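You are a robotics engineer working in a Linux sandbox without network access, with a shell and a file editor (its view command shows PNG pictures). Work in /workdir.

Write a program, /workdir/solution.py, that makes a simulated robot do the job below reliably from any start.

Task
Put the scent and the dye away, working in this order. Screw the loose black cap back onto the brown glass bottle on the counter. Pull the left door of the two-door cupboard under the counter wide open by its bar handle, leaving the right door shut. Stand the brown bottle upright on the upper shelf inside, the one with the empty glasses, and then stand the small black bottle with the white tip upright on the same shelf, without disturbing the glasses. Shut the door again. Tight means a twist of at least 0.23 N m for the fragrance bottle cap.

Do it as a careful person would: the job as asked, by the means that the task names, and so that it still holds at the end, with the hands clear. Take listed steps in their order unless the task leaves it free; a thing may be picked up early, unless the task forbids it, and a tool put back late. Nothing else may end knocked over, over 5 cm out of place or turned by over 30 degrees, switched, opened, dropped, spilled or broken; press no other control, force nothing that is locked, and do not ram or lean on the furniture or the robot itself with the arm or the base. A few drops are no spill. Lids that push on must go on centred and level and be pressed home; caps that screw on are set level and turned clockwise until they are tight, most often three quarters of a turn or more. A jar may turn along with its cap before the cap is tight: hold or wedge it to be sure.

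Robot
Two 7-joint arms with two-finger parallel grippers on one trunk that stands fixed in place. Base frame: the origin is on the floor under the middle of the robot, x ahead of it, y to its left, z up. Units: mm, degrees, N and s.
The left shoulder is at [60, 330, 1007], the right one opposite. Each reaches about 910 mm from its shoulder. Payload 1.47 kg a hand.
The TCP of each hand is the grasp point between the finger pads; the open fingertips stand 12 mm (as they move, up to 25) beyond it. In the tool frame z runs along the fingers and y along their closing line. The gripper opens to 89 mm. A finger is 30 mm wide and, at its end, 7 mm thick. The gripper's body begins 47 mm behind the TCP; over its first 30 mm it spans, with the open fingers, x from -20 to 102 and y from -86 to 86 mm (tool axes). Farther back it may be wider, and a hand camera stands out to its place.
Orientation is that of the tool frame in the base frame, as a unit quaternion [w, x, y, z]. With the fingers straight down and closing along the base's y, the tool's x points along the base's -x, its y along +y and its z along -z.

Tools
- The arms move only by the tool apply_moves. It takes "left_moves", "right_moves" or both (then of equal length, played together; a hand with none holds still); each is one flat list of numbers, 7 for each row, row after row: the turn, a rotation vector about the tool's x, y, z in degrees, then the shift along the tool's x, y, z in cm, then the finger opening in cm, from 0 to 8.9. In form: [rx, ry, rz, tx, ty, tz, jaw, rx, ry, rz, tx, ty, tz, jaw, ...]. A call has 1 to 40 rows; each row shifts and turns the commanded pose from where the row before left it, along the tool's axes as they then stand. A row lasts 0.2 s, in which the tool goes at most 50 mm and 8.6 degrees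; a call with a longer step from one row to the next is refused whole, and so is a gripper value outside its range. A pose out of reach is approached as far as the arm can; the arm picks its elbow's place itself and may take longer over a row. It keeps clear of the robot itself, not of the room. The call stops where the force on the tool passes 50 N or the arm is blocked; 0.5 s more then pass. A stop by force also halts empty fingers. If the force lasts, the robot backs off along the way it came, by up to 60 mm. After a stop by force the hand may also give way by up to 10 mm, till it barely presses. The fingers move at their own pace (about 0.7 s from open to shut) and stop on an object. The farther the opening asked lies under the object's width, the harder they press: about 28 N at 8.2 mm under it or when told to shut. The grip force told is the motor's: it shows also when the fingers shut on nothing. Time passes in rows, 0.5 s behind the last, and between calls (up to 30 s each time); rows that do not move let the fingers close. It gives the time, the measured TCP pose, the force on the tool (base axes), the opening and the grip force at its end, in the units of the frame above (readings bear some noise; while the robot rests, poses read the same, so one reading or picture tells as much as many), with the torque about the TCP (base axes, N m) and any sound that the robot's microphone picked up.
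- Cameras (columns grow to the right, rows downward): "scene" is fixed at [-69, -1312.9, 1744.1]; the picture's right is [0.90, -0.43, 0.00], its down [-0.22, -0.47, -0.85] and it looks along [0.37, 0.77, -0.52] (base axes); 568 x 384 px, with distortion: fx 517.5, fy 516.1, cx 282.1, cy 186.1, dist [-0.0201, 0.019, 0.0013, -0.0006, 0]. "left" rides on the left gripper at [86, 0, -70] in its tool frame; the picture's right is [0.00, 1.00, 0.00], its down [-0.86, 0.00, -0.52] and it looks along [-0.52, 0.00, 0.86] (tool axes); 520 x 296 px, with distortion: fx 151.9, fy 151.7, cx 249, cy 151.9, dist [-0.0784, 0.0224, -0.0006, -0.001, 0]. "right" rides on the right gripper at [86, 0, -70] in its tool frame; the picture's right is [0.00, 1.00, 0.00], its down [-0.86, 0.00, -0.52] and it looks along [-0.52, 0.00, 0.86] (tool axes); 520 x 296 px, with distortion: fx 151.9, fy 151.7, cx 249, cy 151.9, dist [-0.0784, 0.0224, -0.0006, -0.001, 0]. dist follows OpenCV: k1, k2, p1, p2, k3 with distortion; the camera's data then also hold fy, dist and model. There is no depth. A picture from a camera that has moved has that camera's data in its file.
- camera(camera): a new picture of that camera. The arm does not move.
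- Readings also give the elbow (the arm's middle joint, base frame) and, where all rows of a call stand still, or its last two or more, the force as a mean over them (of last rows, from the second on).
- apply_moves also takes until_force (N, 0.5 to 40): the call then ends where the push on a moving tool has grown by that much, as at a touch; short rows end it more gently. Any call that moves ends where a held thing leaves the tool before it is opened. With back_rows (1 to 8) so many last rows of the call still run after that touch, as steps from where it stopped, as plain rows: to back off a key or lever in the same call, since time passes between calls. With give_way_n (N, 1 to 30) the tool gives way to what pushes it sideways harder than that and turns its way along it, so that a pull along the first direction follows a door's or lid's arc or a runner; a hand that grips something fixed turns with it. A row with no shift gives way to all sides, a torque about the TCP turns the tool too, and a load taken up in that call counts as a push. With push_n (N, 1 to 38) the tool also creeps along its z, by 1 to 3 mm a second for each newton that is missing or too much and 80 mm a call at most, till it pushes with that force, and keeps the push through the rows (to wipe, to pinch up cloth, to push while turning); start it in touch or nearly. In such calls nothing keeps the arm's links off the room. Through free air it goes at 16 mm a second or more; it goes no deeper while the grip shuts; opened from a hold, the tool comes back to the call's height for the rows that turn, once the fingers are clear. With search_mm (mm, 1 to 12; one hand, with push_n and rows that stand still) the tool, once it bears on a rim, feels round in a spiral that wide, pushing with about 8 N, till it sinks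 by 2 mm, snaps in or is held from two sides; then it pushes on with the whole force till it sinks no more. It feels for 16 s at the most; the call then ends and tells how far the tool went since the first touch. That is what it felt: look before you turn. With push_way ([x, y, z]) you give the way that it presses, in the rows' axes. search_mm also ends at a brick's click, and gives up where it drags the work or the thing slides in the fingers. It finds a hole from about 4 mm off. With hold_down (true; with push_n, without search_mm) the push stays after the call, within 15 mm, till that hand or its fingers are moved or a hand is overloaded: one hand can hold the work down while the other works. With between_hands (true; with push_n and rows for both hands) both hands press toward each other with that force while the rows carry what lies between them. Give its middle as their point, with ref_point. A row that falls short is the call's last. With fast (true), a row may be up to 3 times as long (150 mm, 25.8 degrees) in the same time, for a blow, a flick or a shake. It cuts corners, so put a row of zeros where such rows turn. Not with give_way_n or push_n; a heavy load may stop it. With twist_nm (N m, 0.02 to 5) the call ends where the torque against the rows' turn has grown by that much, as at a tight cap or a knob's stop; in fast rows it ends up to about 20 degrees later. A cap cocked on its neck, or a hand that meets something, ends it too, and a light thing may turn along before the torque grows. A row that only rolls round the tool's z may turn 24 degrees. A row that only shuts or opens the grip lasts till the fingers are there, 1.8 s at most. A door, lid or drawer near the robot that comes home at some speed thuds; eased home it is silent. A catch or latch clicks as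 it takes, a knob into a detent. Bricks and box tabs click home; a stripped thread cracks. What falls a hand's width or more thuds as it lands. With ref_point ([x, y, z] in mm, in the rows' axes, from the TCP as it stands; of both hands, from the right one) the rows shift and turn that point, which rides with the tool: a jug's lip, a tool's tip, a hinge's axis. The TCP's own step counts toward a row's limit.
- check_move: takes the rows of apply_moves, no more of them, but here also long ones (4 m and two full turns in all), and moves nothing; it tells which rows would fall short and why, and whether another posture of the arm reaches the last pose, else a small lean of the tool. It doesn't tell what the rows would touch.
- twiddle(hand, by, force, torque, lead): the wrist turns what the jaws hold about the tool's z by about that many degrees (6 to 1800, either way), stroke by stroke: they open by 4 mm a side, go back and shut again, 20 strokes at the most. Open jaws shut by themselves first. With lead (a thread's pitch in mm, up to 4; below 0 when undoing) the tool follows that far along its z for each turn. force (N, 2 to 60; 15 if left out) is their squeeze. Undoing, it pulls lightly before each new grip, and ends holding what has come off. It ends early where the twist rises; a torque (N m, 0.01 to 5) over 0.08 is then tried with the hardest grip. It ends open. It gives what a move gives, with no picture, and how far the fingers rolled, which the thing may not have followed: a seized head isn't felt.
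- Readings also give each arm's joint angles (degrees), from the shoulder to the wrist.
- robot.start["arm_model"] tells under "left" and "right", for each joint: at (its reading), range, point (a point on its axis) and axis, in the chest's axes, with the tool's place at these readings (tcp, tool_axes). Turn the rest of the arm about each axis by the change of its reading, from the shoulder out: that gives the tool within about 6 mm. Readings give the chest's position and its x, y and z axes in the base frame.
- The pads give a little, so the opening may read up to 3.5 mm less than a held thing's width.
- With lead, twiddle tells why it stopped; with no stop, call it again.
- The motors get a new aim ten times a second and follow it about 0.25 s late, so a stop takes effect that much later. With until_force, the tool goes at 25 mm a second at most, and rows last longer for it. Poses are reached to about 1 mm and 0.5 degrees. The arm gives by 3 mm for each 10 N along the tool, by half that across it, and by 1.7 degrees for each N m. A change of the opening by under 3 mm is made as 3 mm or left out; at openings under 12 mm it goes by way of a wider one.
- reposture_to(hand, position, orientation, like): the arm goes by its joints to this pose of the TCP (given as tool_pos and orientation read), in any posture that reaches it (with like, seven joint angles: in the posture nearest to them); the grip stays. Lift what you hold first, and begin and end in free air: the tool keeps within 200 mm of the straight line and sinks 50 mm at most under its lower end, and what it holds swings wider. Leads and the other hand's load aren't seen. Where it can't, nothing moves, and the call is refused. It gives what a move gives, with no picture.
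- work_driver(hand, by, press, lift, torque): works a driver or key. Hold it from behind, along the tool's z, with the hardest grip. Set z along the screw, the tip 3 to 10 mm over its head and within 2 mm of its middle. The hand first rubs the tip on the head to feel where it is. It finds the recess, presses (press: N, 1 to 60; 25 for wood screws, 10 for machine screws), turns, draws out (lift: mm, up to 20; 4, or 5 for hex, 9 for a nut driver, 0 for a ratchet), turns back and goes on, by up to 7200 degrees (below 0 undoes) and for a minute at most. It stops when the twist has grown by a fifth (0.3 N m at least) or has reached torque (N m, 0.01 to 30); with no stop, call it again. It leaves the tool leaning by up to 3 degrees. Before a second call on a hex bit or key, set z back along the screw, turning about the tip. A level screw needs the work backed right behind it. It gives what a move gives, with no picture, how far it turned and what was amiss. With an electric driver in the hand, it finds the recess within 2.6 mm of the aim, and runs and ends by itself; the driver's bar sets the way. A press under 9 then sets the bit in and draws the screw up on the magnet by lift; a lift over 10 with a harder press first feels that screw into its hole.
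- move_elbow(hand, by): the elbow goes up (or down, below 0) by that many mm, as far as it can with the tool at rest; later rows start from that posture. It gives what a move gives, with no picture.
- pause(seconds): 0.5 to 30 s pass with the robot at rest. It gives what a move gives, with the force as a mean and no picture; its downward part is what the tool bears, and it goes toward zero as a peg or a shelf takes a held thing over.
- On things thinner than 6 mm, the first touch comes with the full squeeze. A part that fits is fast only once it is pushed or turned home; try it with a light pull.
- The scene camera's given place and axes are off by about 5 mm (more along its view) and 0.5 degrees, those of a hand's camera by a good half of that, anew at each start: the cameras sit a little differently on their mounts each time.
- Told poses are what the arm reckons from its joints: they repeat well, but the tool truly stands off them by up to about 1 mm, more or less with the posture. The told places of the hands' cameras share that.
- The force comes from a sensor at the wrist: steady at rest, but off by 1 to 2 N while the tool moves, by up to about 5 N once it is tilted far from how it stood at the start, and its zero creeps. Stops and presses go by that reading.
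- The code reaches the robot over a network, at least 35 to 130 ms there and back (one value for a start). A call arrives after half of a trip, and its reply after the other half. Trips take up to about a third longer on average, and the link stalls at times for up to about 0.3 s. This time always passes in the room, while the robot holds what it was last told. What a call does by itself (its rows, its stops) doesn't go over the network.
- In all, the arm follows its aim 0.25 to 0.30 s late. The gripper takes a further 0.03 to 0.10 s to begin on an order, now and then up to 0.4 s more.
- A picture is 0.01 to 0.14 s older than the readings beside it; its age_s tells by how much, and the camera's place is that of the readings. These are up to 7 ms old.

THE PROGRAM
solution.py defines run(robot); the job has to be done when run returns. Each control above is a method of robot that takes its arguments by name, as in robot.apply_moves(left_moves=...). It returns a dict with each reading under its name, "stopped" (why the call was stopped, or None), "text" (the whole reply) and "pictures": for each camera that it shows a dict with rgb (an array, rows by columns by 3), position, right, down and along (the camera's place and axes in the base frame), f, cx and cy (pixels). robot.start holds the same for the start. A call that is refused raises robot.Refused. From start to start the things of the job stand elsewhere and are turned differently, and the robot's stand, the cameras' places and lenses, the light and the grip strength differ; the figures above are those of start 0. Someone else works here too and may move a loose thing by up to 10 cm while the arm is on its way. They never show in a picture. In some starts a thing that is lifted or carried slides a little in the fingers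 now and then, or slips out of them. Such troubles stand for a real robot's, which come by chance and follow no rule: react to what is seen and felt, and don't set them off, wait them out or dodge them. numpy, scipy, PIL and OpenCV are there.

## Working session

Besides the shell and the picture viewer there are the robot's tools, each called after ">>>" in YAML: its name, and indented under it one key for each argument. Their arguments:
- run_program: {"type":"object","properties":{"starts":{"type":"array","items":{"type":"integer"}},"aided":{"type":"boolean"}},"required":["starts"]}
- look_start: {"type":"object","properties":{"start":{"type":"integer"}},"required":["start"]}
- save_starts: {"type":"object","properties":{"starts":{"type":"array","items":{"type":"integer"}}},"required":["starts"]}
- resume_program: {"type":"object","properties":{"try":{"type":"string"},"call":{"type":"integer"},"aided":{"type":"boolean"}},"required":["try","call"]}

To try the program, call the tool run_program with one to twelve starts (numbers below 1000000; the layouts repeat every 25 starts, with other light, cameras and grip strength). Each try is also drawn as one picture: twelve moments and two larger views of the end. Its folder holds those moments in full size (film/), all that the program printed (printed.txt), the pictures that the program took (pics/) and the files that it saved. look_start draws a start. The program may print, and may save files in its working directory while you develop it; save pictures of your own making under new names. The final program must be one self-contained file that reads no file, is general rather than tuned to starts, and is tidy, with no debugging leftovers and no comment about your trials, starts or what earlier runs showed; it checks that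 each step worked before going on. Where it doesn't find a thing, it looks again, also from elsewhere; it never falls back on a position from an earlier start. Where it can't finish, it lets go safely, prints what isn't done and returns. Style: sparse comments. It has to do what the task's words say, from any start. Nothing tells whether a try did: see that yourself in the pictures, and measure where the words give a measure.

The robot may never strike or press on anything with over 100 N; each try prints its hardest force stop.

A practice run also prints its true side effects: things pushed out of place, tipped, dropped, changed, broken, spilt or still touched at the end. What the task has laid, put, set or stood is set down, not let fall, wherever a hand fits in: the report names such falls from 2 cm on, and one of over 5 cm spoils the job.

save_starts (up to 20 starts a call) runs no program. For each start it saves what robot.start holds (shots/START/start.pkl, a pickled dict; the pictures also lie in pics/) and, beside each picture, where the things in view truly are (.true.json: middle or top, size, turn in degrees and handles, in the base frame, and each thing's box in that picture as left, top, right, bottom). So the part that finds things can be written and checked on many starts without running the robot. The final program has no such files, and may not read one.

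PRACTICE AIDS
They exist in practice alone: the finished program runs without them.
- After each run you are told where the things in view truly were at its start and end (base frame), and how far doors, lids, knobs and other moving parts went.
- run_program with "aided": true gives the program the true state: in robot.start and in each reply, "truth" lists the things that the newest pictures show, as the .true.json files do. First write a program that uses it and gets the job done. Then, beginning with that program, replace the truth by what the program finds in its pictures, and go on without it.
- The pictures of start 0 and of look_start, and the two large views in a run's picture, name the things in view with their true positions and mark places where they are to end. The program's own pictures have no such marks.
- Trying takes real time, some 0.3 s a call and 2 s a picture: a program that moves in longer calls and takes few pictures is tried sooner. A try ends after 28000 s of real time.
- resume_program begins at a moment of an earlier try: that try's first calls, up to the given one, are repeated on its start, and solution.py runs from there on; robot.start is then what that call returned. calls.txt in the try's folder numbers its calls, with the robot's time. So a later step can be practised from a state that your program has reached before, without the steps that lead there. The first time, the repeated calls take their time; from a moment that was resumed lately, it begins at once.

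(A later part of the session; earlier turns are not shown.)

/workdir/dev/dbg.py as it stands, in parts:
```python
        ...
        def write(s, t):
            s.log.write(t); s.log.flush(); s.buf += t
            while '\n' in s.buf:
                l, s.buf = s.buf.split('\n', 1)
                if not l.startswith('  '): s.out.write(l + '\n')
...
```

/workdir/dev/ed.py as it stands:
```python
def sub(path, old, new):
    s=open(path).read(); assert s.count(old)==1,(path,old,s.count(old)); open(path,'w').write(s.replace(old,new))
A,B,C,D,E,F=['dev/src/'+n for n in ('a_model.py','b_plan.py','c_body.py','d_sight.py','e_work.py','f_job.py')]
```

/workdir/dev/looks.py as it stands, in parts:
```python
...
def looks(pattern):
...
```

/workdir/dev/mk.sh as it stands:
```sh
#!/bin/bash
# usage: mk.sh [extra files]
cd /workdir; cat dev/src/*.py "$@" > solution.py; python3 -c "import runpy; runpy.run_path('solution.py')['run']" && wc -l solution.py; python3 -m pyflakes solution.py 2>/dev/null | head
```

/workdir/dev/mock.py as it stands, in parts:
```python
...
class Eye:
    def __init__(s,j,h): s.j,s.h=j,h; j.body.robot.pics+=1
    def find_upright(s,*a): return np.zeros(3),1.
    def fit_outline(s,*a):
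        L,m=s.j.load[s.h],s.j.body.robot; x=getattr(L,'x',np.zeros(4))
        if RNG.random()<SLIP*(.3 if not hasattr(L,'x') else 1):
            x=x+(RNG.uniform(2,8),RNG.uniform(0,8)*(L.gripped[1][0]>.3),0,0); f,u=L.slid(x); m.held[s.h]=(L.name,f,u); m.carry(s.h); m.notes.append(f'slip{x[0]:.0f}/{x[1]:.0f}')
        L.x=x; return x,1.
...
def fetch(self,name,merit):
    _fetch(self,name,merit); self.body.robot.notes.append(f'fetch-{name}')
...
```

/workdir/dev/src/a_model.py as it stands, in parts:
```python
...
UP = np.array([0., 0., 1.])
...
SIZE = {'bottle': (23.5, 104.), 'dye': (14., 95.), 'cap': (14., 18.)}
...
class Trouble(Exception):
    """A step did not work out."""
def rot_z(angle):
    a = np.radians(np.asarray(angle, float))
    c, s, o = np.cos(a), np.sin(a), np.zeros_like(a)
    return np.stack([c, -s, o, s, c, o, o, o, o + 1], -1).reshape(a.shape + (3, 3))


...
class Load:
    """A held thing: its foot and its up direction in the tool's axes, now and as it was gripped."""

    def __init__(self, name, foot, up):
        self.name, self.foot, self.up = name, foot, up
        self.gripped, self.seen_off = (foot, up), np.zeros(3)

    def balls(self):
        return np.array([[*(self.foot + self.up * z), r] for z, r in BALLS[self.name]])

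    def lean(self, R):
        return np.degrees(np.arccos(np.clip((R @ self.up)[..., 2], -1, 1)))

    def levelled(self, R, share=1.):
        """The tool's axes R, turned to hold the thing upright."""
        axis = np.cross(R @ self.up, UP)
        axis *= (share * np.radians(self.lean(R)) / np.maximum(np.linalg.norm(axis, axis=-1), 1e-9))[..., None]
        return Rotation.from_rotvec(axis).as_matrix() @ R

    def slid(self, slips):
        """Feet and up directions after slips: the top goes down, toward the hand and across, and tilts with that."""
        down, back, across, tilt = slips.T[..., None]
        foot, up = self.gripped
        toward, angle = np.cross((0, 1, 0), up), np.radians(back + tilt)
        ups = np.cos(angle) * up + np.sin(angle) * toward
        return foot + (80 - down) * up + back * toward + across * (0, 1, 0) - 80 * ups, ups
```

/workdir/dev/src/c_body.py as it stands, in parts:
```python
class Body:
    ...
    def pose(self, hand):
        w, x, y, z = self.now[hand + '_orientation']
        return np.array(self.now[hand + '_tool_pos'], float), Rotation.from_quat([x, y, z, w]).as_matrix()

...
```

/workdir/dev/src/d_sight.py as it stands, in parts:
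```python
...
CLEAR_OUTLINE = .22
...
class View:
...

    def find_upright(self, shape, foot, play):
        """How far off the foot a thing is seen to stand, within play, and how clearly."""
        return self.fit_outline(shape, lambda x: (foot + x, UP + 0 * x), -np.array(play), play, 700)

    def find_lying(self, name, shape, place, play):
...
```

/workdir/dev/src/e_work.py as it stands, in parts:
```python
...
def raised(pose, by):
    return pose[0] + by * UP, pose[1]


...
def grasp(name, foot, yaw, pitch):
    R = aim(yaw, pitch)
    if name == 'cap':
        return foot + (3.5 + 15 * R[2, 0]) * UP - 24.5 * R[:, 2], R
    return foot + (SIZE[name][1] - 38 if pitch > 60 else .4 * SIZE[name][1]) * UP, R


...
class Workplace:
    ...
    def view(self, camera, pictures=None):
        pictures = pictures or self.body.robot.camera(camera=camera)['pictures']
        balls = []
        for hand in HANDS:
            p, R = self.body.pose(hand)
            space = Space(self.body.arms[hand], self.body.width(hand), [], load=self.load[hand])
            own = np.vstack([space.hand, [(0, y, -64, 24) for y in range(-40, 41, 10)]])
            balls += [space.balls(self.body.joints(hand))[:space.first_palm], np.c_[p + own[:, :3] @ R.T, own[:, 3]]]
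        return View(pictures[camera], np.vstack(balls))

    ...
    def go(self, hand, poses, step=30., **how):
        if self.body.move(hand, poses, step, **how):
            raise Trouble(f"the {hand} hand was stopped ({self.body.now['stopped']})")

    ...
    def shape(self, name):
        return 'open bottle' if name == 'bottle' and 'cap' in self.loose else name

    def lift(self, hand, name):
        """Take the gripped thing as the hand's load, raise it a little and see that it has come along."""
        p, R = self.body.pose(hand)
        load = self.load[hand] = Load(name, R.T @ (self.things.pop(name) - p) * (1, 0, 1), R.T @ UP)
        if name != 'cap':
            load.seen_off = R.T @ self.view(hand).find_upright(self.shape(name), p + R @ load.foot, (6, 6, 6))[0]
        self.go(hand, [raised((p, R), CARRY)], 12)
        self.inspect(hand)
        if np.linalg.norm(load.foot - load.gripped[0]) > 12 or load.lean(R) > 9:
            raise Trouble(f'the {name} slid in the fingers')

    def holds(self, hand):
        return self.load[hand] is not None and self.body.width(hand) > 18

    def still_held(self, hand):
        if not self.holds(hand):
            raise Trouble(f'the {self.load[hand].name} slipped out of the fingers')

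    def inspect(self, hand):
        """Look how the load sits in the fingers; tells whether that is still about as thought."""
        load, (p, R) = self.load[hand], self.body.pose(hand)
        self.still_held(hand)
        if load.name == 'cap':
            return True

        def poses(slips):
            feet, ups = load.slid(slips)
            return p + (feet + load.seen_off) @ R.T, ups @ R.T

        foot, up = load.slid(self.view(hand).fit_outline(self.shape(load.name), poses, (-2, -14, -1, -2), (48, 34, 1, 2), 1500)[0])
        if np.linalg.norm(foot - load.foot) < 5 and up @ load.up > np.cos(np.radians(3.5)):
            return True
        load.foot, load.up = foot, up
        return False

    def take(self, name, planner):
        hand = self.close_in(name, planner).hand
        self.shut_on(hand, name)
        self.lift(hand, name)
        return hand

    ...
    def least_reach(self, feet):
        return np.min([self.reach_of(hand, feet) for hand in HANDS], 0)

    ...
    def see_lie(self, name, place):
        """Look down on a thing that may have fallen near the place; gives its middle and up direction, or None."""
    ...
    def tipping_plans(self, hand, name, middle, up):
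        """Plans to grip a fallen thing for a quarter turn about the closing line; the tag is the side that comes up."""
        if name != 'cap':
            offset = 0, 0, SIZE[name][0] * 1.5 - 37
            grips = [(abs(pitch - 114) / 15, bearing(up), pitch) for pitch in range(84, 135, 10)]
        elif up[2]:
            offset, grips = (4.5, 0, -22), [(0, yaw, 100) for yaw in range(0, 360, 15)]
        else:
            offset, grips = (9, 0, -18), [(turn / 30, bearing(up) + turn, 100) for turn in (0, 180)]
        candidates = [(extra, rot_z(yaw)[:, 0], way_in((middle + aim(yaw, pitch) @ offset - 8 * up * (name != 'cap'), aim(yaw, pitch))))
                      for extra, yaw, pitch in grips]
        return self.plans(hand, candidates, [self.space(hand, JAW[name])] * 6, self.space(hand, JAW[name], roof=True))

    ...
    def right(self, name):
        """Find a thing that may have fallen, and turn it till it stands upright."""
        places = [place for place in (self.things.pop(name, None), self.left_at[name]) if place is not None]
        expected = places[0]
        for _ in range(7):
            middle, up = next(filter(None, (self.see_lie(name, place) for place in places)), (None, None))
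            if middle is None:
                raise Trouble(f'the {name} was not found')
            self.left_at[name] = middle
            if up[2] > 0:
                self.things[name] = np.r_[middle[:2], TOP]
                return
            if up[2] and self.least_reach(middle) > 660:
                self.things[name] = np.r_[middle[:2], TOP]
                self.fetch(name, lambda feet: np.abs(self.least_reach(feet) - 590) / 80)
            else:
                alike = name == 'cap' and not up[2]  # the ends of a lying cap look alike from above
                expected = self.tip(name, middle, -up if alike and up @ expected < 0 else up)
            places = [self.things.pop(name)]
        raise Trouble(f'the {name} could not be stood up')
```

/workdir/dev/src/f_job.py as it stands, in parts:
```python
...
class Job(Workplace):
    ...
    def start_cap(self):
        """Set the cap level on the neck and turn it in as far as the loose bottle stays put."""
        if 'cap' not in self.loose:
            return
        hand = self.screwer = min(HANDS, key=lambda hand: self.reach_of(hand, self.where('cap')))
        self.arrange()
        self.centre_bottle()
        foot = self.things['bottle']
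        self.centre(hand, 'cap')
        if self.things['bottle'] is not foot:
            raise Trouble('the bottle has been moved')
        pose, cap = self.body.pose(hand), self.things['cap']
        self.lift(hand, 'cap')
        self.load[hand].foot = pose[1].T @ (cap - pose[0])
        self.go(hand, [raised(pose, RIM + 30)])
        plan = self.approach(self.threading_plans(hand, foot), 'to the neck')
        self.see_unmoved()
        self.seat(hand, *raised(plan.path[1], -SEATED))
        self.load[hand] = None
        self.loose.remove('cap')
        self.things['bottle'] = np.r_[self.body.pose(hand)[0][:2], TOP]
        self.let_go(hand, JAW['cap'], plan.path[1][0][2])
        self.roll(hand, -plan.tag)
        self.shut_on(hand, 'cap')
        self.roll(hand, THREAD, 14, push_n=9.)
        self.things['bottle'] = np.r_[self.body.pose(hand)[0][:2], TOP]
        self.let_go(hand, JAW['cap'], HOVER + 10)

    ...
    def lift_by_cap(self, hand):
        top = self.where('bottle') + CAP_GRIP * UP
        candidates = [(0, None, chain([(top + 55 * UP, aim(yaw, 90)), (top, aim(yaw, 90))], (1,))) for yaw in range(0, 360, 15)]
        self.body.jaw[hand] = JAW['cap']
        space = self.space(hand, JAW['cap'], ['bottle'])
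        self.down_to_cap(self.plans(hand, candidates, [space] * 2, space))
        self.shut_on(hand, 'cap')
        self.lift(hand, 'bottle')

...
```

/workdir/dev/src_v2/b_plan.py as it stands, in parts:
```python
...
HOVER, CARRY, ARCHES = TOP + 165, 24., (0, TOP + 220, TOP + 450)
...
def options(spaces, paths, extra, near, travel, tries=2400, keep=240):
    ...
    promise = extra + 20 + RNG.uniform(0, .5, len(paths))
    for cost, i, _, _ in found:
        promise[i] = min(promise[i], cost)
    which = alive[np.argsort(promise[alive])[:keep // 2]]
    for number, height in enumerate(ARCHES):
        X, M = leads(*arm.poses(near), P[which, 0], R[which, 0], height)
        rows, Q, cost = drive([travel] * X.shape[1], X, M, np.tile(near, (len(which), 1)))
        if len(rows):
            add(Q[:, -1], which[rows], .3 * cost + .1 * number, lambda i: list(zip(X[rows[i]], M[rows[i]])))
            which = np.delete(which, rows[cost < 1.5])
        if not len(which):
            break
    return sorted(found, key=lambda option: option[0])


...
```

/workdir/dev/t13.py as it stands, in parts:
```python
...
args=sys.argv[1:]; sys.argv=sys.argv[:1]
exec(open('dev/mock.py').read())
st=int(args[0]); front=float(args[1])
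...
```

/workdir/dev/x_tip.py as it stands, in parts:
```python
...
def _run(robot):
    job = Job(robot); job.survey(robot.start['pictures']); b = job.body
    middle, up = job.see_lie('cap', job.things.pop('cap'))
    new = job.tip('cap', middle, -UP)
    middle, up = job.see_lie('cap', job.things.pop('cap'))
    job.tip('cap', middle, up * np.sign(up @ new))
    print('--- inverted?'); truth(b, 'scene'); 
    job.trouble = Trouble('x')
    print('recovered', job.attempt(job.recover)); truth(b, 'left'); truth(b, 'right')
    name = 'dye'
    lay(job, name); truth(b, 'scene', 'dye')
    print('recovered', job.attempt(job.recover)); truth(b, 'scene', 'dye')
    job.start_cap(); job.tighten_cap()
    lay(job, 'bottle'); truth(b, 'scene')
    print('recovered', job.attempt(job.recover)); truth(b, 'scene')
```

```bash
cd /workdir; cat > /tmp/e.py <<'E'
exec(open('dev/ed.py').read())
sub(B,".3 * cost + .1 * number,",".3 * cost + number * (.7 if travel.load else .1),")
sub(D,'''    def find_upright(self, shape, foot, play):
        """How far off the foot a thing is seen to stand, within play, and how clearly."""
        return self.fit_outline(shape, lambda x: (foot + x, UP + 0 * x), -np.array(play), play, 700)
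''','''    def find_near(self, shape, foot, play, up=UP):
        """How far off the foot a thing is seen, within play, and how clearly."""
        return self.fit_outline(shape, lambda x: (foot + x, up + 0 * x), -np.array(play), play, 700)
''')
for f in (D,E,F,'dev/mock.py','dev/looks.py'):
    s=open(f).read(); open(f,'w').write(s.replace('find_upright','find_near'))
sub(E,"return foot + (3.5 + 15 * R[2, 0]) * UP - 24.5 * R[:, 2], R","return foot + 3.5 * UP + 15 * R[2, 0] * (UP + rot_z(yaw)[:, 0]) - 24.5 * R[:, 2], R")
s=open(E).read(); a=s.index('    def lift('); b=s.index('    def holds(')
s=s[:a]+'''    def lift(self, hand, name, foot, up=UP):
        """Take the gripped thing as the hand's load, raise it a little and see that it has come along."""
        p, R = self.body.pose(hand)
        load = Load(name, R.T @ (foot - p) * (1, 0, 1), R.T @ up)
        if name != 'cap':
            off, share = self.view(hand).find_near(self.shape(name), p + R @ load.foot, (7, 7, 7), up)
            if share < CLEAR_OUTLINE:
                raise Trouble(f'the {name} sits badly in the fingers')
            load.seen_off = R.T @ off
        self.load[hand] = load
        self.things.pop(name, None)
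        self.go(hand, [raised((p, R), CARRY)], 12)
        self.inspect(hand)
        if np.linalg.norm(load.foot - load.gripped[0]) > 12 or R @ load.up @ up < np.cos(np.radians(9)):
            raise Trouble(f'the {name} slid in the fingers')

'''+s[b:]
open(E,'w').write(s)
sub(E,'''        foot, up = load.slid(self.view(hand).fit_outline(self.shape(load.name), poses, (-2, -14, -1, -2), (48, 34, 1, 2), 1500)[0])
        if np.linalg.norm(foot - load.foot) < 5 and up @ load.up > np.cos(np.radians(3.5)):
''','''        slips, share = self.view(hand).fit_outline(self.shape(load.name), poses, (-2, -14, -1, -2), (48, 34, 1, 2), 1500)
        foot, up = load.slid(slips)
        if share < CLEAR_OUTLINE or np.linalg.norm(foot - load.foot) < 5 and up @ load.up > np.cos(np.radians(3.5)):
''')
sub(E,"        self.lift(hand, name)\n        return hand","        self.lift(hand, name, self.things[name])\n        return hand")
sub(F,"self.lift(hand, 'cap')","self.lift(hand, 'cap', cap)")
sub(F,"self.lift(hand, 'bottle')","self.lift(hand, 'bottle', self.things['bottle'])")
sub(E,'''        p, R = self.body.pose(hand)
        foot = middle - rising * (SIZE[name][0] if up[2] else SIZE[name][1] / 2)
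        self.load[hand] = Load(name, R.T @ (foot - p) * (1, 0, 1), R.T @ rising)
        self.go(hand, [raised((p, R), CARRY + 20 * (name != 'cap'))], 12)
''','''        R = self.body.pose(hand)[1]
        self.lift(hand, name, middle - rising * (SIZE[name][0] if up[2] else SIZE[name][1] / 2), rising)
        self.go(hand, [raised(self.body.pose(hand), 15)])
''')
sub(E,"if up[2] and self.least_reach(middle) > 660:","if name == 'cap' and self.least_reach(middle) > 660:")
sub(E,"SIZE[name][0] * 1.5 - 37","SIZE[name][0] * 1.5 - 38")
sub('dev/x_tip.py','''    middle, up = job.see_lie('cap', job.things.pop('cap'))
    new =''','''    if job.least_reach(job.things['cap']) > 660: job.fetch('cap', lambda feet: np.abs(job.least_reach(feet) - 590) / 80)
    middle, up = job.see_lie('cap', job.things.pop('cap'))
    new =''')
E
python3 /tmp/e.py; dev/mk.sh dev/dbg.py dev/x_tip.py
```

```text
2103 solution.py
```

>>> run_program:
  starts: [21,5,27]
  aided: true

```text
start 21: the program crashed; ended at 177 s after 79 calls; force stops 0; side effects: dye red tipped; dye red is still touched; picture: runs/042_start21/film.png
truly, at the start (base frame, mm): lemon fragrance bottle middle [647.0, 126.0, 960.0], turned -133.0 degrees; left wax counter cupboard door middle [582.0, 136.0, 510.0], turned to 0.0 degrees (shut 0.0, open 94.0); dye bottle middle [709.0, 180.0, 954.0], turned -90.0 degrees
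truly, at the end (base frame, mm): left wax counter cupboard door middle [582.0, 136.0, 510.0], turned to 0.0 degrees (shut 0.0, open 94.0); dye bottle middle [662.0, 336.0, 946.0], turned 164.0 degrees; dropper cap middle [653.0, 302.0, 945.0], turned 164.0 degrees; top wax counter drawer middle [781.0, 574.0, 779.0], slid to 0.0 (shut 0.0, open 475.0); soy wax slab middle [853.0, 606.0, 964.0], turned -93.0 degrees; soy wax slab middle [853.0, 606.0, 928.0], turned -82.0 degrees; candle wick middle [937.0, 134.0, 973.0], turned 30.0 degrees; wick tin middle [953.0, 136.0, 940.0], turned -90.0 degrees; candle wick middle [953.0, 120.0, 973.0], turned -90.0 degrees; second wax counter drawer middle [781.0, 574.0, 635.0], slid to 0.0 (shut 0.0, open 475.0)
truly, parts that move: left wax counter cupboard door turns from 0 (shut) to 94 (open) degrees: 0 at the start, 0 to 0 on the way, 0 at the end; right wax counter cupboard door turns from 0 (shut) to 94 (open) degrees: 0 at the start, 0 to 0 on the way, 0 at the end; top wax counter drawer slides from 0 (shut) to 475 (open) mm: 0 at the start, 0 to 0 on the way, 0 at the end; second wax counter drawer slides from 0 (shut) to 475 (open) mm: 0 at the start, 0 to 0 on the way, 0 at the end
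--- inverted?
recovered True
Trouble: the dye slid in the fingers.
recovered False
Traceback (most recent call last):
  File "solution.py", line 2063, in run
    _run(robot)
    ~~~~^^^^^^^
  File "solution.py", line 2101, in _run
    job.start_cap(); job.tighten_cap()
    ~~~~~~~~~~~~~^^
  File "solution.py", line 1599, in start_cap
    self.arrange()
    ~~~~~~~~~~~~^^
  File "solution.py", line 1560, in arrange
    self.park(helper)
    ~~~~~~~~~^^^^^^^^
  File "solution.py", line 1191, in park
    self.approach(self.plans(hand, candidates, [space], space), f'to park the {hand} hand')
    ~~~~~~~~~~~~~^^^^^^^^^^^^^^^^^^^^^^^^^^^^^^^^^^^^^^^^^^^^^^^^^^^^^^^^^^^^^^^^^^^^^^^^^^
  File "solution.py", line 2032, in _approach2
    p = _approach(self, plans, purpose)
  File "solution.py", line 1152, in approach
    raise NoWay(f'no way was found {purpose}')
<run_path>.NoWay: no way was found to park the left hand

start 5: the program ran to its end; ended at 421 s after 215 calls; force stops 0; side effects: none; picture: runs/042_start5/film.png
truly, at the start (base frame, mm): lemon fragrance bottle middle [794.0, 555.0, 960.0], turned 130.0 degrees; left wax counter cupboard door middle [598.0, 437.0, 510.0], turned to 0.0 degrees (shut 0.0, open 94.0); dye bottle middle [710.0, 611.0, 954.0], turned -45.0 degrees
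truly, at the end (base frame, mm): lemon fragrance bottle middle [453.0, 593.0, 960.0], turned -23.0 degrees; left wax counter cupboard door middle [598.0, 437.0, 510.0], turned to 0.0 degrees (shut 0.0, open 94.0); dye bottle middle [535.0, 511.0, 954.0], turned -69.0 degrees; fragrance bottle cap middle [453.0, 593.0, 1006.0], turned -36.0 degrees; dropper cap middle [535.0, 511.0, 989.0], turned -69.0 degrees; soy wax slab middle [457.0, 961.0, 964.0], turned -48.0 degrees; soy wax slab middle [457.0, 961.0, 928.0], turned -37.0 degrees; top wax counter drawer middle [429.0, 887.0, 779.0], slid to 0.0 (shut 0.0, open 475.0)
truly, parts that move: left wax counter cupboard door turns from 0 (shut) to 94 (open) degrees: 0 at the start, 0 to 0 on the way, 0 at the end; top wax counter drawer slides from 0 (shut) to 475 (open) mm: 0 at the start, 0 to 0 on the way, 0 at the end; second wax counter drawer slides from 0 (shut) to 475 (open) mm: 0 at the start, 0 to 0 on the way, 0 at the end
--- inverted?
recovered True
recovered True
Trouble: the bottle is not seen standing.
recovered False

start 27: the program crashed; ended at 26 s after 9 calls; force stops 0; side effects: none; picture: runs/042_start27/film.png
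truly, at the start (base frame, mm): lemon fragrance bottle middle [565.0, 49.0, 960.0], turned 38.0 degrees; left wax counter cupboard door middle [582.0, 36.0, 510.0], turned to 0.0 degrees (shut 0.0, open 94.0); dye bottle middle [717.0, 80.0, 954.0], turned -90.0 degrees; dropper cap middle [717.0, 80.0, 989.0], turned -90.0 degrees
truly, at the end (base frame, mm): lemon fragrance bottle middle [565.0, 49.0, 960.0], turned 38.0 degrees; left wax counter cupboard door middle [582.0, 36.0, 510.0], turned to 0.0 degrees (shut 0.0, open 94.0); dye bottle middle [717.0, 80.0, 954.0], turned -90.0 degrees; fragrance bottle cap middle [660.0, -279.0, 919.0], turned -142.0 degrees; decoration mould middle [950.0, -274.0, 921.0], turned -78.0 degrees; dropper cap middle [717.0, 80.0, 989.0], turned -90.0 degrees
truly, parts that move: left wax counter cupboard door turns from 0 (shut) to 94 (open) degrees: 0 at the start, 0 to 0 on the way, 0 at the end
Traceback (most recent call last):
  File "solution.py", line 2063, in run
    _run(robot)
    ~~~~^^^^^^^
  File "solution.py", line 2092, in _run
    new = job.tip('cap', middle, -UP)
  File "solution.py", line 1463, in tip
    self.put_on_counter(hand, merit, turns=range(-180, 180, 15))
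    ~~~~~~~~~~~~~~~~~~~^^^^^^^^^^^^^^^^^^^^^^^^^^^^^^^^^^^^^^^^^
  File "solution.py", line 1363, in put_on_counter
    self.set_down(hand, lambda: self.setting_plans(hand, load, R, spots, turns))
    ~~~~~~~~~~~~~^^^^^^^^^^^^^^^^^^^^^^^^^^^^^^^^^^^^^^^^^^^^^^^^^^^^^^^^^^^^^^^
  File "solution.py", line 1296, in set_down
    plan = self.approach(planner(), f'to set the {load.name} down')
  File "solution.py", line 2032, in _approach2
    p = _approach(self, plans, purpose)
  File "solution.py", line 1141, in approach
    self.go(plan.hand, thinned([self.body.pose(plan.hand)] + plan.lead), 45)
    ~~~~~~~^^^^^^^^^^^^^^^^^^^^^^^^^^^^^^^^^^^^^^^^^^^^^^^^^^^^^^^^^^^^^^^^^
  File "solution.py", line 1163, in go
    raise Trouble(f"the {hand} hand was stopped ({self.body.now['stopped']})")
<run_path>.Trouble: the right hand was stopped (stopped in row 13 (right hand): the held thing left the tool; the commanded pose is now the measured one)
```

```bash
cd /workdir; tail -12 runs/042_start27/log.txt | cut -c1-200; echo; awk '/lie dye/{f=1} f' runs/042_start21/log.txt | cut -c1-200 | head -16; echo; awk '/lie bottle/{f=1} f' runs/042_start5/log.txt | cut -c1-200 | head -40; ls runs/042_start5/pics/*.png | tail -4;  ls runs/042_start21/pics/*.png | tail -3
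```

```text
  > right to the cap n263 cost 0.4 lead True tag  q [ 25.   8. -23.  96.  33.  62. -69.] dev 1.6
    true r B[565, 49, 960]/0 D[717, 80, 954]/0 C[660, -170, 919]/0
   fit cap [-0.2 -0.1  1. ] 0.88
   fit cap [ 0.2  0.5 85.4] 0.38
   lie cap (array([ 658.5, -167.2,  920. ]), array([0., 0., 1.]))
   #4 t16.1 apply_ r14  p[643.1, -151.0, 1075.1] F[0.1, -0.2, -0.1] T[0.03, 0.03, 0.01] w48.0/0 
  > right to the cap n251 cost 0.9 lead True tag [-1.  1.  0.] q [  31.   25.  -15.   69.   -3.   83. -117.] dev 1.8
   #5 t18.1 apply_ r7  p[653.3, -160.1, 941.7] F[0.4, 0.1, 0.3] T[0.01, 0.08, 0.0] w48.0/0 
   #6 t19.2 apply_ r1  p[653.0, -160.7, 940.4] F[0.2, 0.0, 0.1] T[0.01, 0.06, 0.0] w27.3/28 
   #7 t20.4 apply_ r3  p[652.8, -160.6, 965.5] F[0.0, 0.0, -0.6] T[0.01, 0.01, -0.01] w27.3/28 
   #8 t21.3 apply_ r1  p[652.7, -160.5, 980.5] F[-0.1, 0.0, 0.0] T[0.01, 0.01, 0.0] w27.3/28 
   #9 t26.3 apply_ r26  p[616.5, -307.2, 969.2] F[1.1, -0.5, 0.3] T[0.07, 0.13, 0.14] w0.0/23 stopped in row 13 (right hand): the held thing left the tool; the comm

   lie dye (array([662.7, 335.7, 924. ]), array([-0.2, -1. ,  0. ]))
   #73 t171.0 apply_ l18  p[655.7, 305.9, 1074.8] F[0.9, -0.1, 0.4] T[0.03, 0.13, 0.05] w58.0/0 
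  > left to the dye n137 cost 1.0 lead True tag [-0. -1.  0.] q [  57.   40.  -72.   74.   15.   82. -112.] dev 0.4
   #74 t173.1 apply_ l7  p[663.1, 335.8, 938.8] F[0.7, -0.7, -0.5] T[0.13, 0.11, 0.04] w58.0/0 
   #75 t174.4 apply_ l1  p[663.1, 336.9, 939.8] F[1.1, -1.0, 0.4] T[0.11, 0.08, 0.05] w25.9/28 
    true l B[647, 126, 960]/0 D[662, 336, 923]/92
   fit dye [ 1.4 -7.  -1.8] 0.35
   #77 t176.2 apply_ l3  p[663.2, 336.2, 963.1] F[0.6, -0.8, -0.7] T[0.15, 0.08, 0.04] w25.9/28 
    true l B[647, 126, 960]/0 D[662, 335, 946]/92
   fit dye [24.7 28.7 -0.4 -0.4] 0.3
Trouble: the dye slid in the fingers.
recovered False
   truth [('dye btle', [662.0, 336.0, 946.0], 164.0, 92)]

   lie bottle (array([437. , 713.8, 933.5]), array([-0.7, -0.8,  0. ]))
   #197 t395.5 apply_ l28  p[420.6, 693.5, 1075.4] F[0.6, 0.5, 0.1] T[-0.08, 0.07, 0.02] w76.5/0 
  > left to the bottle n87 cost 1.2 lead True tag [-1. -1.  0.] q [  26.  -26.  -60.  118.  -35.   55. -152.] dev 1.5
   #198 t397.7 apply_ l8  p[442.5, 718.8, 936.1] F[0.6, 0.7, 0.0] T[-0.09, 0.06, 0.01] w76.5/0 
   #199 t399.5 apply_ l1  p[442.8, 719.5, 937.5] F[0.7, 0.3, 3.5] T[-0.07, 0.0, -0.02] w46.7/24 
    true l B[438, 715, 933]/91 D[535, 511, 954]/0 C[408, 680, 932]/91
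   fit bottle [ 2.   2.8 -7. ] 0.46
   #201 t401.3 apply_ l3  p[442.4, 719.1, 960.9] F[1.4, 0.7, 1.0] T[-0.11, 0.09, 0.02] w45.1/23 
    true l B[439, 716, 933]/91 D[535, 511, 954]/0 C[410, 680, 932]/91
   fit bottle [ 4.2  2.8  0.1 -0.2] 0.26
   #203 t402.7 apply_ l1  p[441.1, 719.2, 974.6] F[0.3, 0.7, -1.5] T[-0.09, 0.04, 0.0] w45.1/23 
   #204 t409.9 apply_ l26  p[432.9, 611.4, 978.6] F[0.2, 0.9, -2.1] T[-0.07, 0.0, -0.06] w45.1/23 
  > left to set the bottle down n266 cost 2.7 lead True tag [435. 609. 910.] q [  45.  -41.  -97.  124.   30.   60. -111.] dev 0.3
    true l B[454, 593, 984]/3 D[535, 511, 954]/0 C[456, 594, 1029]/3
   fit bottle [5.4 1.9 0.  0.7] 0.22
   #206 t412.9 apply_ l1  p[432.0, 612.5, 983.3] F[0.3, 0.8, -2.0] T[-0.06, 0.0, -0.05] w45.1/24 
  > left to set the bottle down n295 cost 2.3 lead True tag [435. 609. 910.] q [  44.  -38.  -96.  123.   29.   60. -109.] dev 0.1
    true l B[454, 594, 987]/5 D[535, 511, 954]/0 C[457, 593, 1032]/5
   fit bottle [ 5.5  2.4  0.2 -1.4] 0.22
   #208 t415.8 apply_ l11 {'until_force': 4.0} p[432.1, 611.9, 957.0] F[0.3, 0.8, -2.1] T[-0.06, 0.0, -0.05] w44.8/23 stopped in row 9 (left hand): the force on the tool changed by as much
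    true l B[454, 593, 961]/2 D[535, 511, 954]/0 C[456, 593, 1007]/2
   fit bottle [ 5.3  1.6 -0.2  1.5] 0.25
   #210 t417.6 apply_ l1  p[432.1, 612.1, 957.3] F[0.3, 0.7, -0.6] T[-0.09, -0.04, -0.05] w76.0/0 
   #211 t418.8 apply_ l3  p[384.2, 652.8, 989.4] F[0.4, 0.3, -0.5] T[-0.06, -0.02, -0.02] w76.0/0 
    true l B[453, 593, 960]/0 D[535, 511, 954]/0 C[453, 593, 1006]/0
   fit bottle [-10.   8.  -5.] 0.15
   #213 t420.5 apply_ l3  p[379.2, 658.7, 1074.2] F[0.3, 0.8, -0.6] T[-0.09, -0.03, -0.05] w76.0/0 
    true l B[453, 593, 960]/0 D[535, 511, 954]/0 C[453, 593, 1006]/0
   fit bottle [-0.8 -5.9  2.4] 0.17
Trouble: the bottle is not seen standing.
recovered False
   truth [('lemontle', [453.0, 593.0, 960.0], -23.0, 0), ('fragrcap', [453.0, 593.0, 1006.0], -36.0, 0)]
runs/042_start5/pics/242_left.png
runs/042_start5/pics/246_left.png
runs/042_start5/pics/248_left.png
runs/042_start5/pics/249_scene.png
runs/042_start21/pics/095_left.png
runs/042_start21/pics/097_left.png
runs/042_start21/pics/098_scene.png
```

```bash
cd /workdir; cat > /tmp/e.py <<'E'
exec(open('dev/ed.py').read())
s=open(E).read(); a=s.index('    def lift('); b=s.index('    def holds(')
s=s[:a]+'''    def lift(self, hand, name):
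        """Take the gripped thing as the hand's load, raise it a little and see that it has come along."""
        p, R = self.body.pose(hand)
        load = Load(name, R.T @ (self.things[name] - p) * (1, 0, 1), R.T @ UP)
        if name != 'cap':
            off, share = self.view(hand).find_upright(self.shape(name), p + R @ load.foot, (7, 7, 7))
            if share < CLEAR_OUTLINE:
                raise Trouble(f'the {name} sits badly in the fingers')
            load.seen_off = R.T @ off
        self.load[hand] = load
        del self.things[name]
        self.go(hand, [raised((p, R), CARRY)], 12)
        self.inspect(hand)
        if np.linalg.norm(load.foot - load.gripped[0]) > 12 or load.lean(R) > 9:
            raise Trouble(f'the {name} slid in the fingers')

'''+s[b:]
open(E,'w').write(s)
sub(D,'''    def find_near(self, shape, foot, play, up=UP):
        """How far off the foot a thing is seen, within play, and how clearly."""
        return self.fit_outline(shape, lambda x: (foot + x, up + 0 * x), -np.array(play), play, 700)
''','''    def find_upright(self, shape, foot, play):
        """How far off the foot a thing is seen to stand, within play, and how clearly."""
        return self.fit_outline(shape, lambda x: (foot + x, UP + 0 * x), -np.array(play), play, 700)
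''')
for f in (D,E,F,'dev/mock.py','dev/looks.py'):
    s=open(f).read(); open(f,'w').write(s.replace('find_near','find_upright'))
sub(E,"        self.lift(hand, name, self.things[name])\n","        self.lift(hand, name)\n")
sub(F,"self.lift(hand, 'cap', cap)","self.lift(hand, 'cap')")
sub(F,"self.lift(hand, 'bottle', self.things['bottle'])","self.lift(hand, 'bottle')")
sub(E,'''        R = self.body.pose(hand)[1]
        self.lift(hand, name, middle - rising * (SIZE[name][0] if up[2] else SIZE[name][1] / 2), rising)
        self.go(hand, [raised(self.body.pose(hand), 15)])
''','''        p, R = self.body.pose(hand)
        foot = middle - rising * (SIZE[name][0] if up[2] else SIZE[name][1] / 2)
        self.load[hand] = Load(name, R.T @ (foot - p) * (1, 0, 1), R.T @ rising)
        self.go(hand, [raised((p, R), CARRY + 20 * (name != 'cap'))], 12)
''')
sub(E,"        if load.name == 'cap':\n            return True\n","        if load.seen_off is None:\n            return True\n")
sub(A,"self.gripped, self.seen_off = (foot, up), np.zeros(3)","self.gripped, self.seen_off = (foot, up), None")
sub(A,'''"""A held thing: its foot and its up direction in the tool's axes, now and as it was gripped."""''','''"""A held thing: its foot and up direction in the tool's axes, now and as gripped, and the camera's error on it."""''')
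E
python3 /tmp/e.py; python3 - <<'E'
import re,glob,numpy as np
S={}
for f in sorted(glob.glob('runs/03[0-8]_start*/log.txt')):
    st=int(f.split('start')[1].split('/')[0]); t=open(f).read()
    sl=[float(m.group(1).split()[0]) for m in re.finditer(r'   fit [a-z ]+ \[(.*)\]',t) if len(m.group(1).split())==4]
    S.setdefault(st%25,[]).append((st,round(max(sl,default=0)),t.count('Trouble: the left hand was stopped (stopped in row')+t.count('Trouble: the right hand was stopped (stopped in row')+t.count('slipped out')))
for k in sorted(S): print(k,S[k])
E
```

```text
0 [(25, 2, 0)]
1 [(1, 1, 6), (1, 1, 1)]
2 [(2, 1, 0), (27, 29, 1)]
3 [(3, 1, 0)]
4 [(29, 26, 0)]
5 [(5, 7, 0), (5, 8, 0), (30, 2, 3), (55, 26, 0)]
6 [(6, 0, 0)]
7 [(7, 2, 0), (7, 20, 0)]
8 [(8, 8, 0), (8, 1, 0), (33, 1, 0)]
9 [(34, 2, 0)]
10 [(10, 2, 0)]
11 [(36, 1, 0)]
12 [(12, 0, 0)]
13 [(13, 1, 0)]
14 [(14, 1, 0)]
15 [(15, 4, 1)]
16 [(16, 1, 0)]
17 [(17, 1, 0), (17, 2, 0), (42, 2, 0)]
18 [(18, 1, 0)]
19 [(19, 2, 0), (44, 0, 0)]
21 [(21, 10, 0), (46, 1, 0)]
22 [(22, 1, 0)]
23 [(48, 5, 0)]
24 [(24, 1, 0)]
```

```bash
cd /workdir; grep -B1 'held thing left the' runs/0[2-4]*_start*/log.txt | grep '   #' | sed 's/runs.//; s/.log.txt//; s/F\[.*w/w/' | cut -c1-150
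```

```text
032_start1:   #98 t220.4 apply_ r18  p[554.5, -60.7, 1035.1] w 5 (right hand): the held thing left the tool; the comma
036_start15-   #28 t55.5 apply_ r3  p[655.9, -195.2, 962.0] w27.9/25 
036_start15:   #29 t56.8 apply_ r4  p[655.8, -195.8, 1047.2] w 4 (right hand): the held thing left the tool; the comma
037_start27-   #18 t35.2 apply_ r3  p[661.3, -166.3, 962.2] w27.7/0 
037_start27:   #19 t35.9 apply_ r4  p[661.2, -166.5, 974.7] w 1 (right hand): the held thing left the tool; the comma
037_start30-   #27 t51.0 apply_ l3  p[787.1, 341.6, 967.2] w27.5/23 
037_start30:   #28 t56.3 apply_ l18  p[555.4, 543.0, 964.9] w 18 (left hand): the held thing left the tool; the comma
037_start30-   #132 t226.3 apply_ l4  p[542.6, 648.8, 1068.1] w27.2/23 
037_start30:   #133 t231.4 apply_ l7  p[633.3, 493.1, 1068.3] w 6 (left hand): the held thing left the tool; the comman
037_start30-   #163 t271.7 apply_ l1  p[599.9, 546.0, 938.4] w28.1/23 
037_start30:   #164 t273.0 apply_ l3  p[600.4, 545.5, 961.9] w 3 (left hand): the held thing left the tool; the comman
040_start2-   #18 t48.6 apply_ r3  p[587.3, -224.0, 969.1] w27.5/28 
040_start2:   #19 t55.0 apply_ r28  p[577.5, -231.0, 961.5] w 20 (right hand): the held thing left the tool; the comm
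040_start21-   #7 t22.1 apply_ r3  p[645.5, -64.9, 963.4] w24.5/2 
040_start21:   #8 t23.9 apply_ r22  p[645.3, -66.1, 963.4] w 1 (right hand): the held thing left the tool; the comma
041_start2-   #18 t54.7 apply_ r3  p[603.3, -120.8, 963.4] w27.5/28 
041_start2:   #19 t59.6 apply_ r22  p[585.8, -121.1, 1080.0] w 16 (right hand): the held thing left the tool; the comm heard: thud
042_start27-   #8 t21.3 apply_ r1  p[652.7, -160.5, 980.5] w27.3/28 
042_start27:   #9 t26.3 apply_ r26  p[616.5, -307.2, 969.2] w 13 (right hand): the held thing left the tool; the comm
```

```bash
cd /workdir; export OMP_NUM_THREADS=1 OPENBLAS_NUM_THREADS=1; cp -r dev/src dev/src_v3; (python3 dev/mock.py 5 21 19 7 > /tmp/m1.txt 2>&1 &) ; python3 dev/mock.py 17 6 4 13 > /tmp/m2.txt 2>&1; sleep 20; cat /tmp/m1.txt /tmp/m2.txt | cut -c1-420
```

```text
5 Done.  sim 252 calls 125 rep 7 pics 32 door 82/0 gap (6.3, 122, 1) lean 6 cpu 91 [0] to set the bottle down:4.3 fetch-bottle fetch-cap [83] to the other hand:4.2 to set the bottle down:5.0 [46] [32] [27] [24] [40]
21 Done.  sim 240 calls 121 rep 4 pics 27 door 88/0 gap (2.3, 53, 1) lean 0 cpu 99 [0] fetch-bottle fetch-cap [78] [25] [50] [27] [23] [36]
19 Done.  sim 225 calls 113 rep 5 pics 27 door 88/0 gap (2.3, 53, 1) lean 0 cpu 74 [0] to set the bottle down:4.5 fetch-bottle to set the cap down:4.3 fetch-cap [83] [28] [49] [25] [21] [20]
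17 Done.  sim 230 calls 115 rep 9 pics 31 door 88/0 gap (2.9, 113, 1) lean 24 cpu 69 [0] to set the bottle down:4.5 fetch-bottle [66] to set the bottle down:5.8 [51] [31] to the bottle:4.5 [40] [23] [19]
6 Done.  sim 262 calls 133 rep 15 pics 27 door 88/0 gap (5.3, 59, 1) lean 0 cpu 79 [0] fetch-bottle fetch-cap [98] [28] [53] [22] [40] [21]
4 Done.  sim 222 calls 113 rep 9 pics 26 door 88/0 gap (2.3, 44, 1) lean 0 cpu 79 [0] fetch-bottle [66] [27] [48] [23] [38] [20]
13 Done.  sim 253 calls 121 rep 12 pics 26 door 71/0 gap (2.3, 44, 1) lean 0 cpu 76 [0] fetch-bottle [65] [25] [51] to the bottle:4.8 [48] to the dye:4.7 [45] [19]
```

```bash
cd /workdir; cat /tmp/m1.txt | tail -1 | cut -c1-300; dev/mk.sh dev/dbg.py
```

```text
19 Done.  sim 225 calls 113 rep 5 pics 27 door 88/0 gap (2.3, 53, 1) lean 0 cpu 74 [0] to set the bottle down:4.5 fetch-bottle to set the cap down:4.3 fetch-cap [83] [28] [49] [25] [21] [20]
2068 solution.py
```

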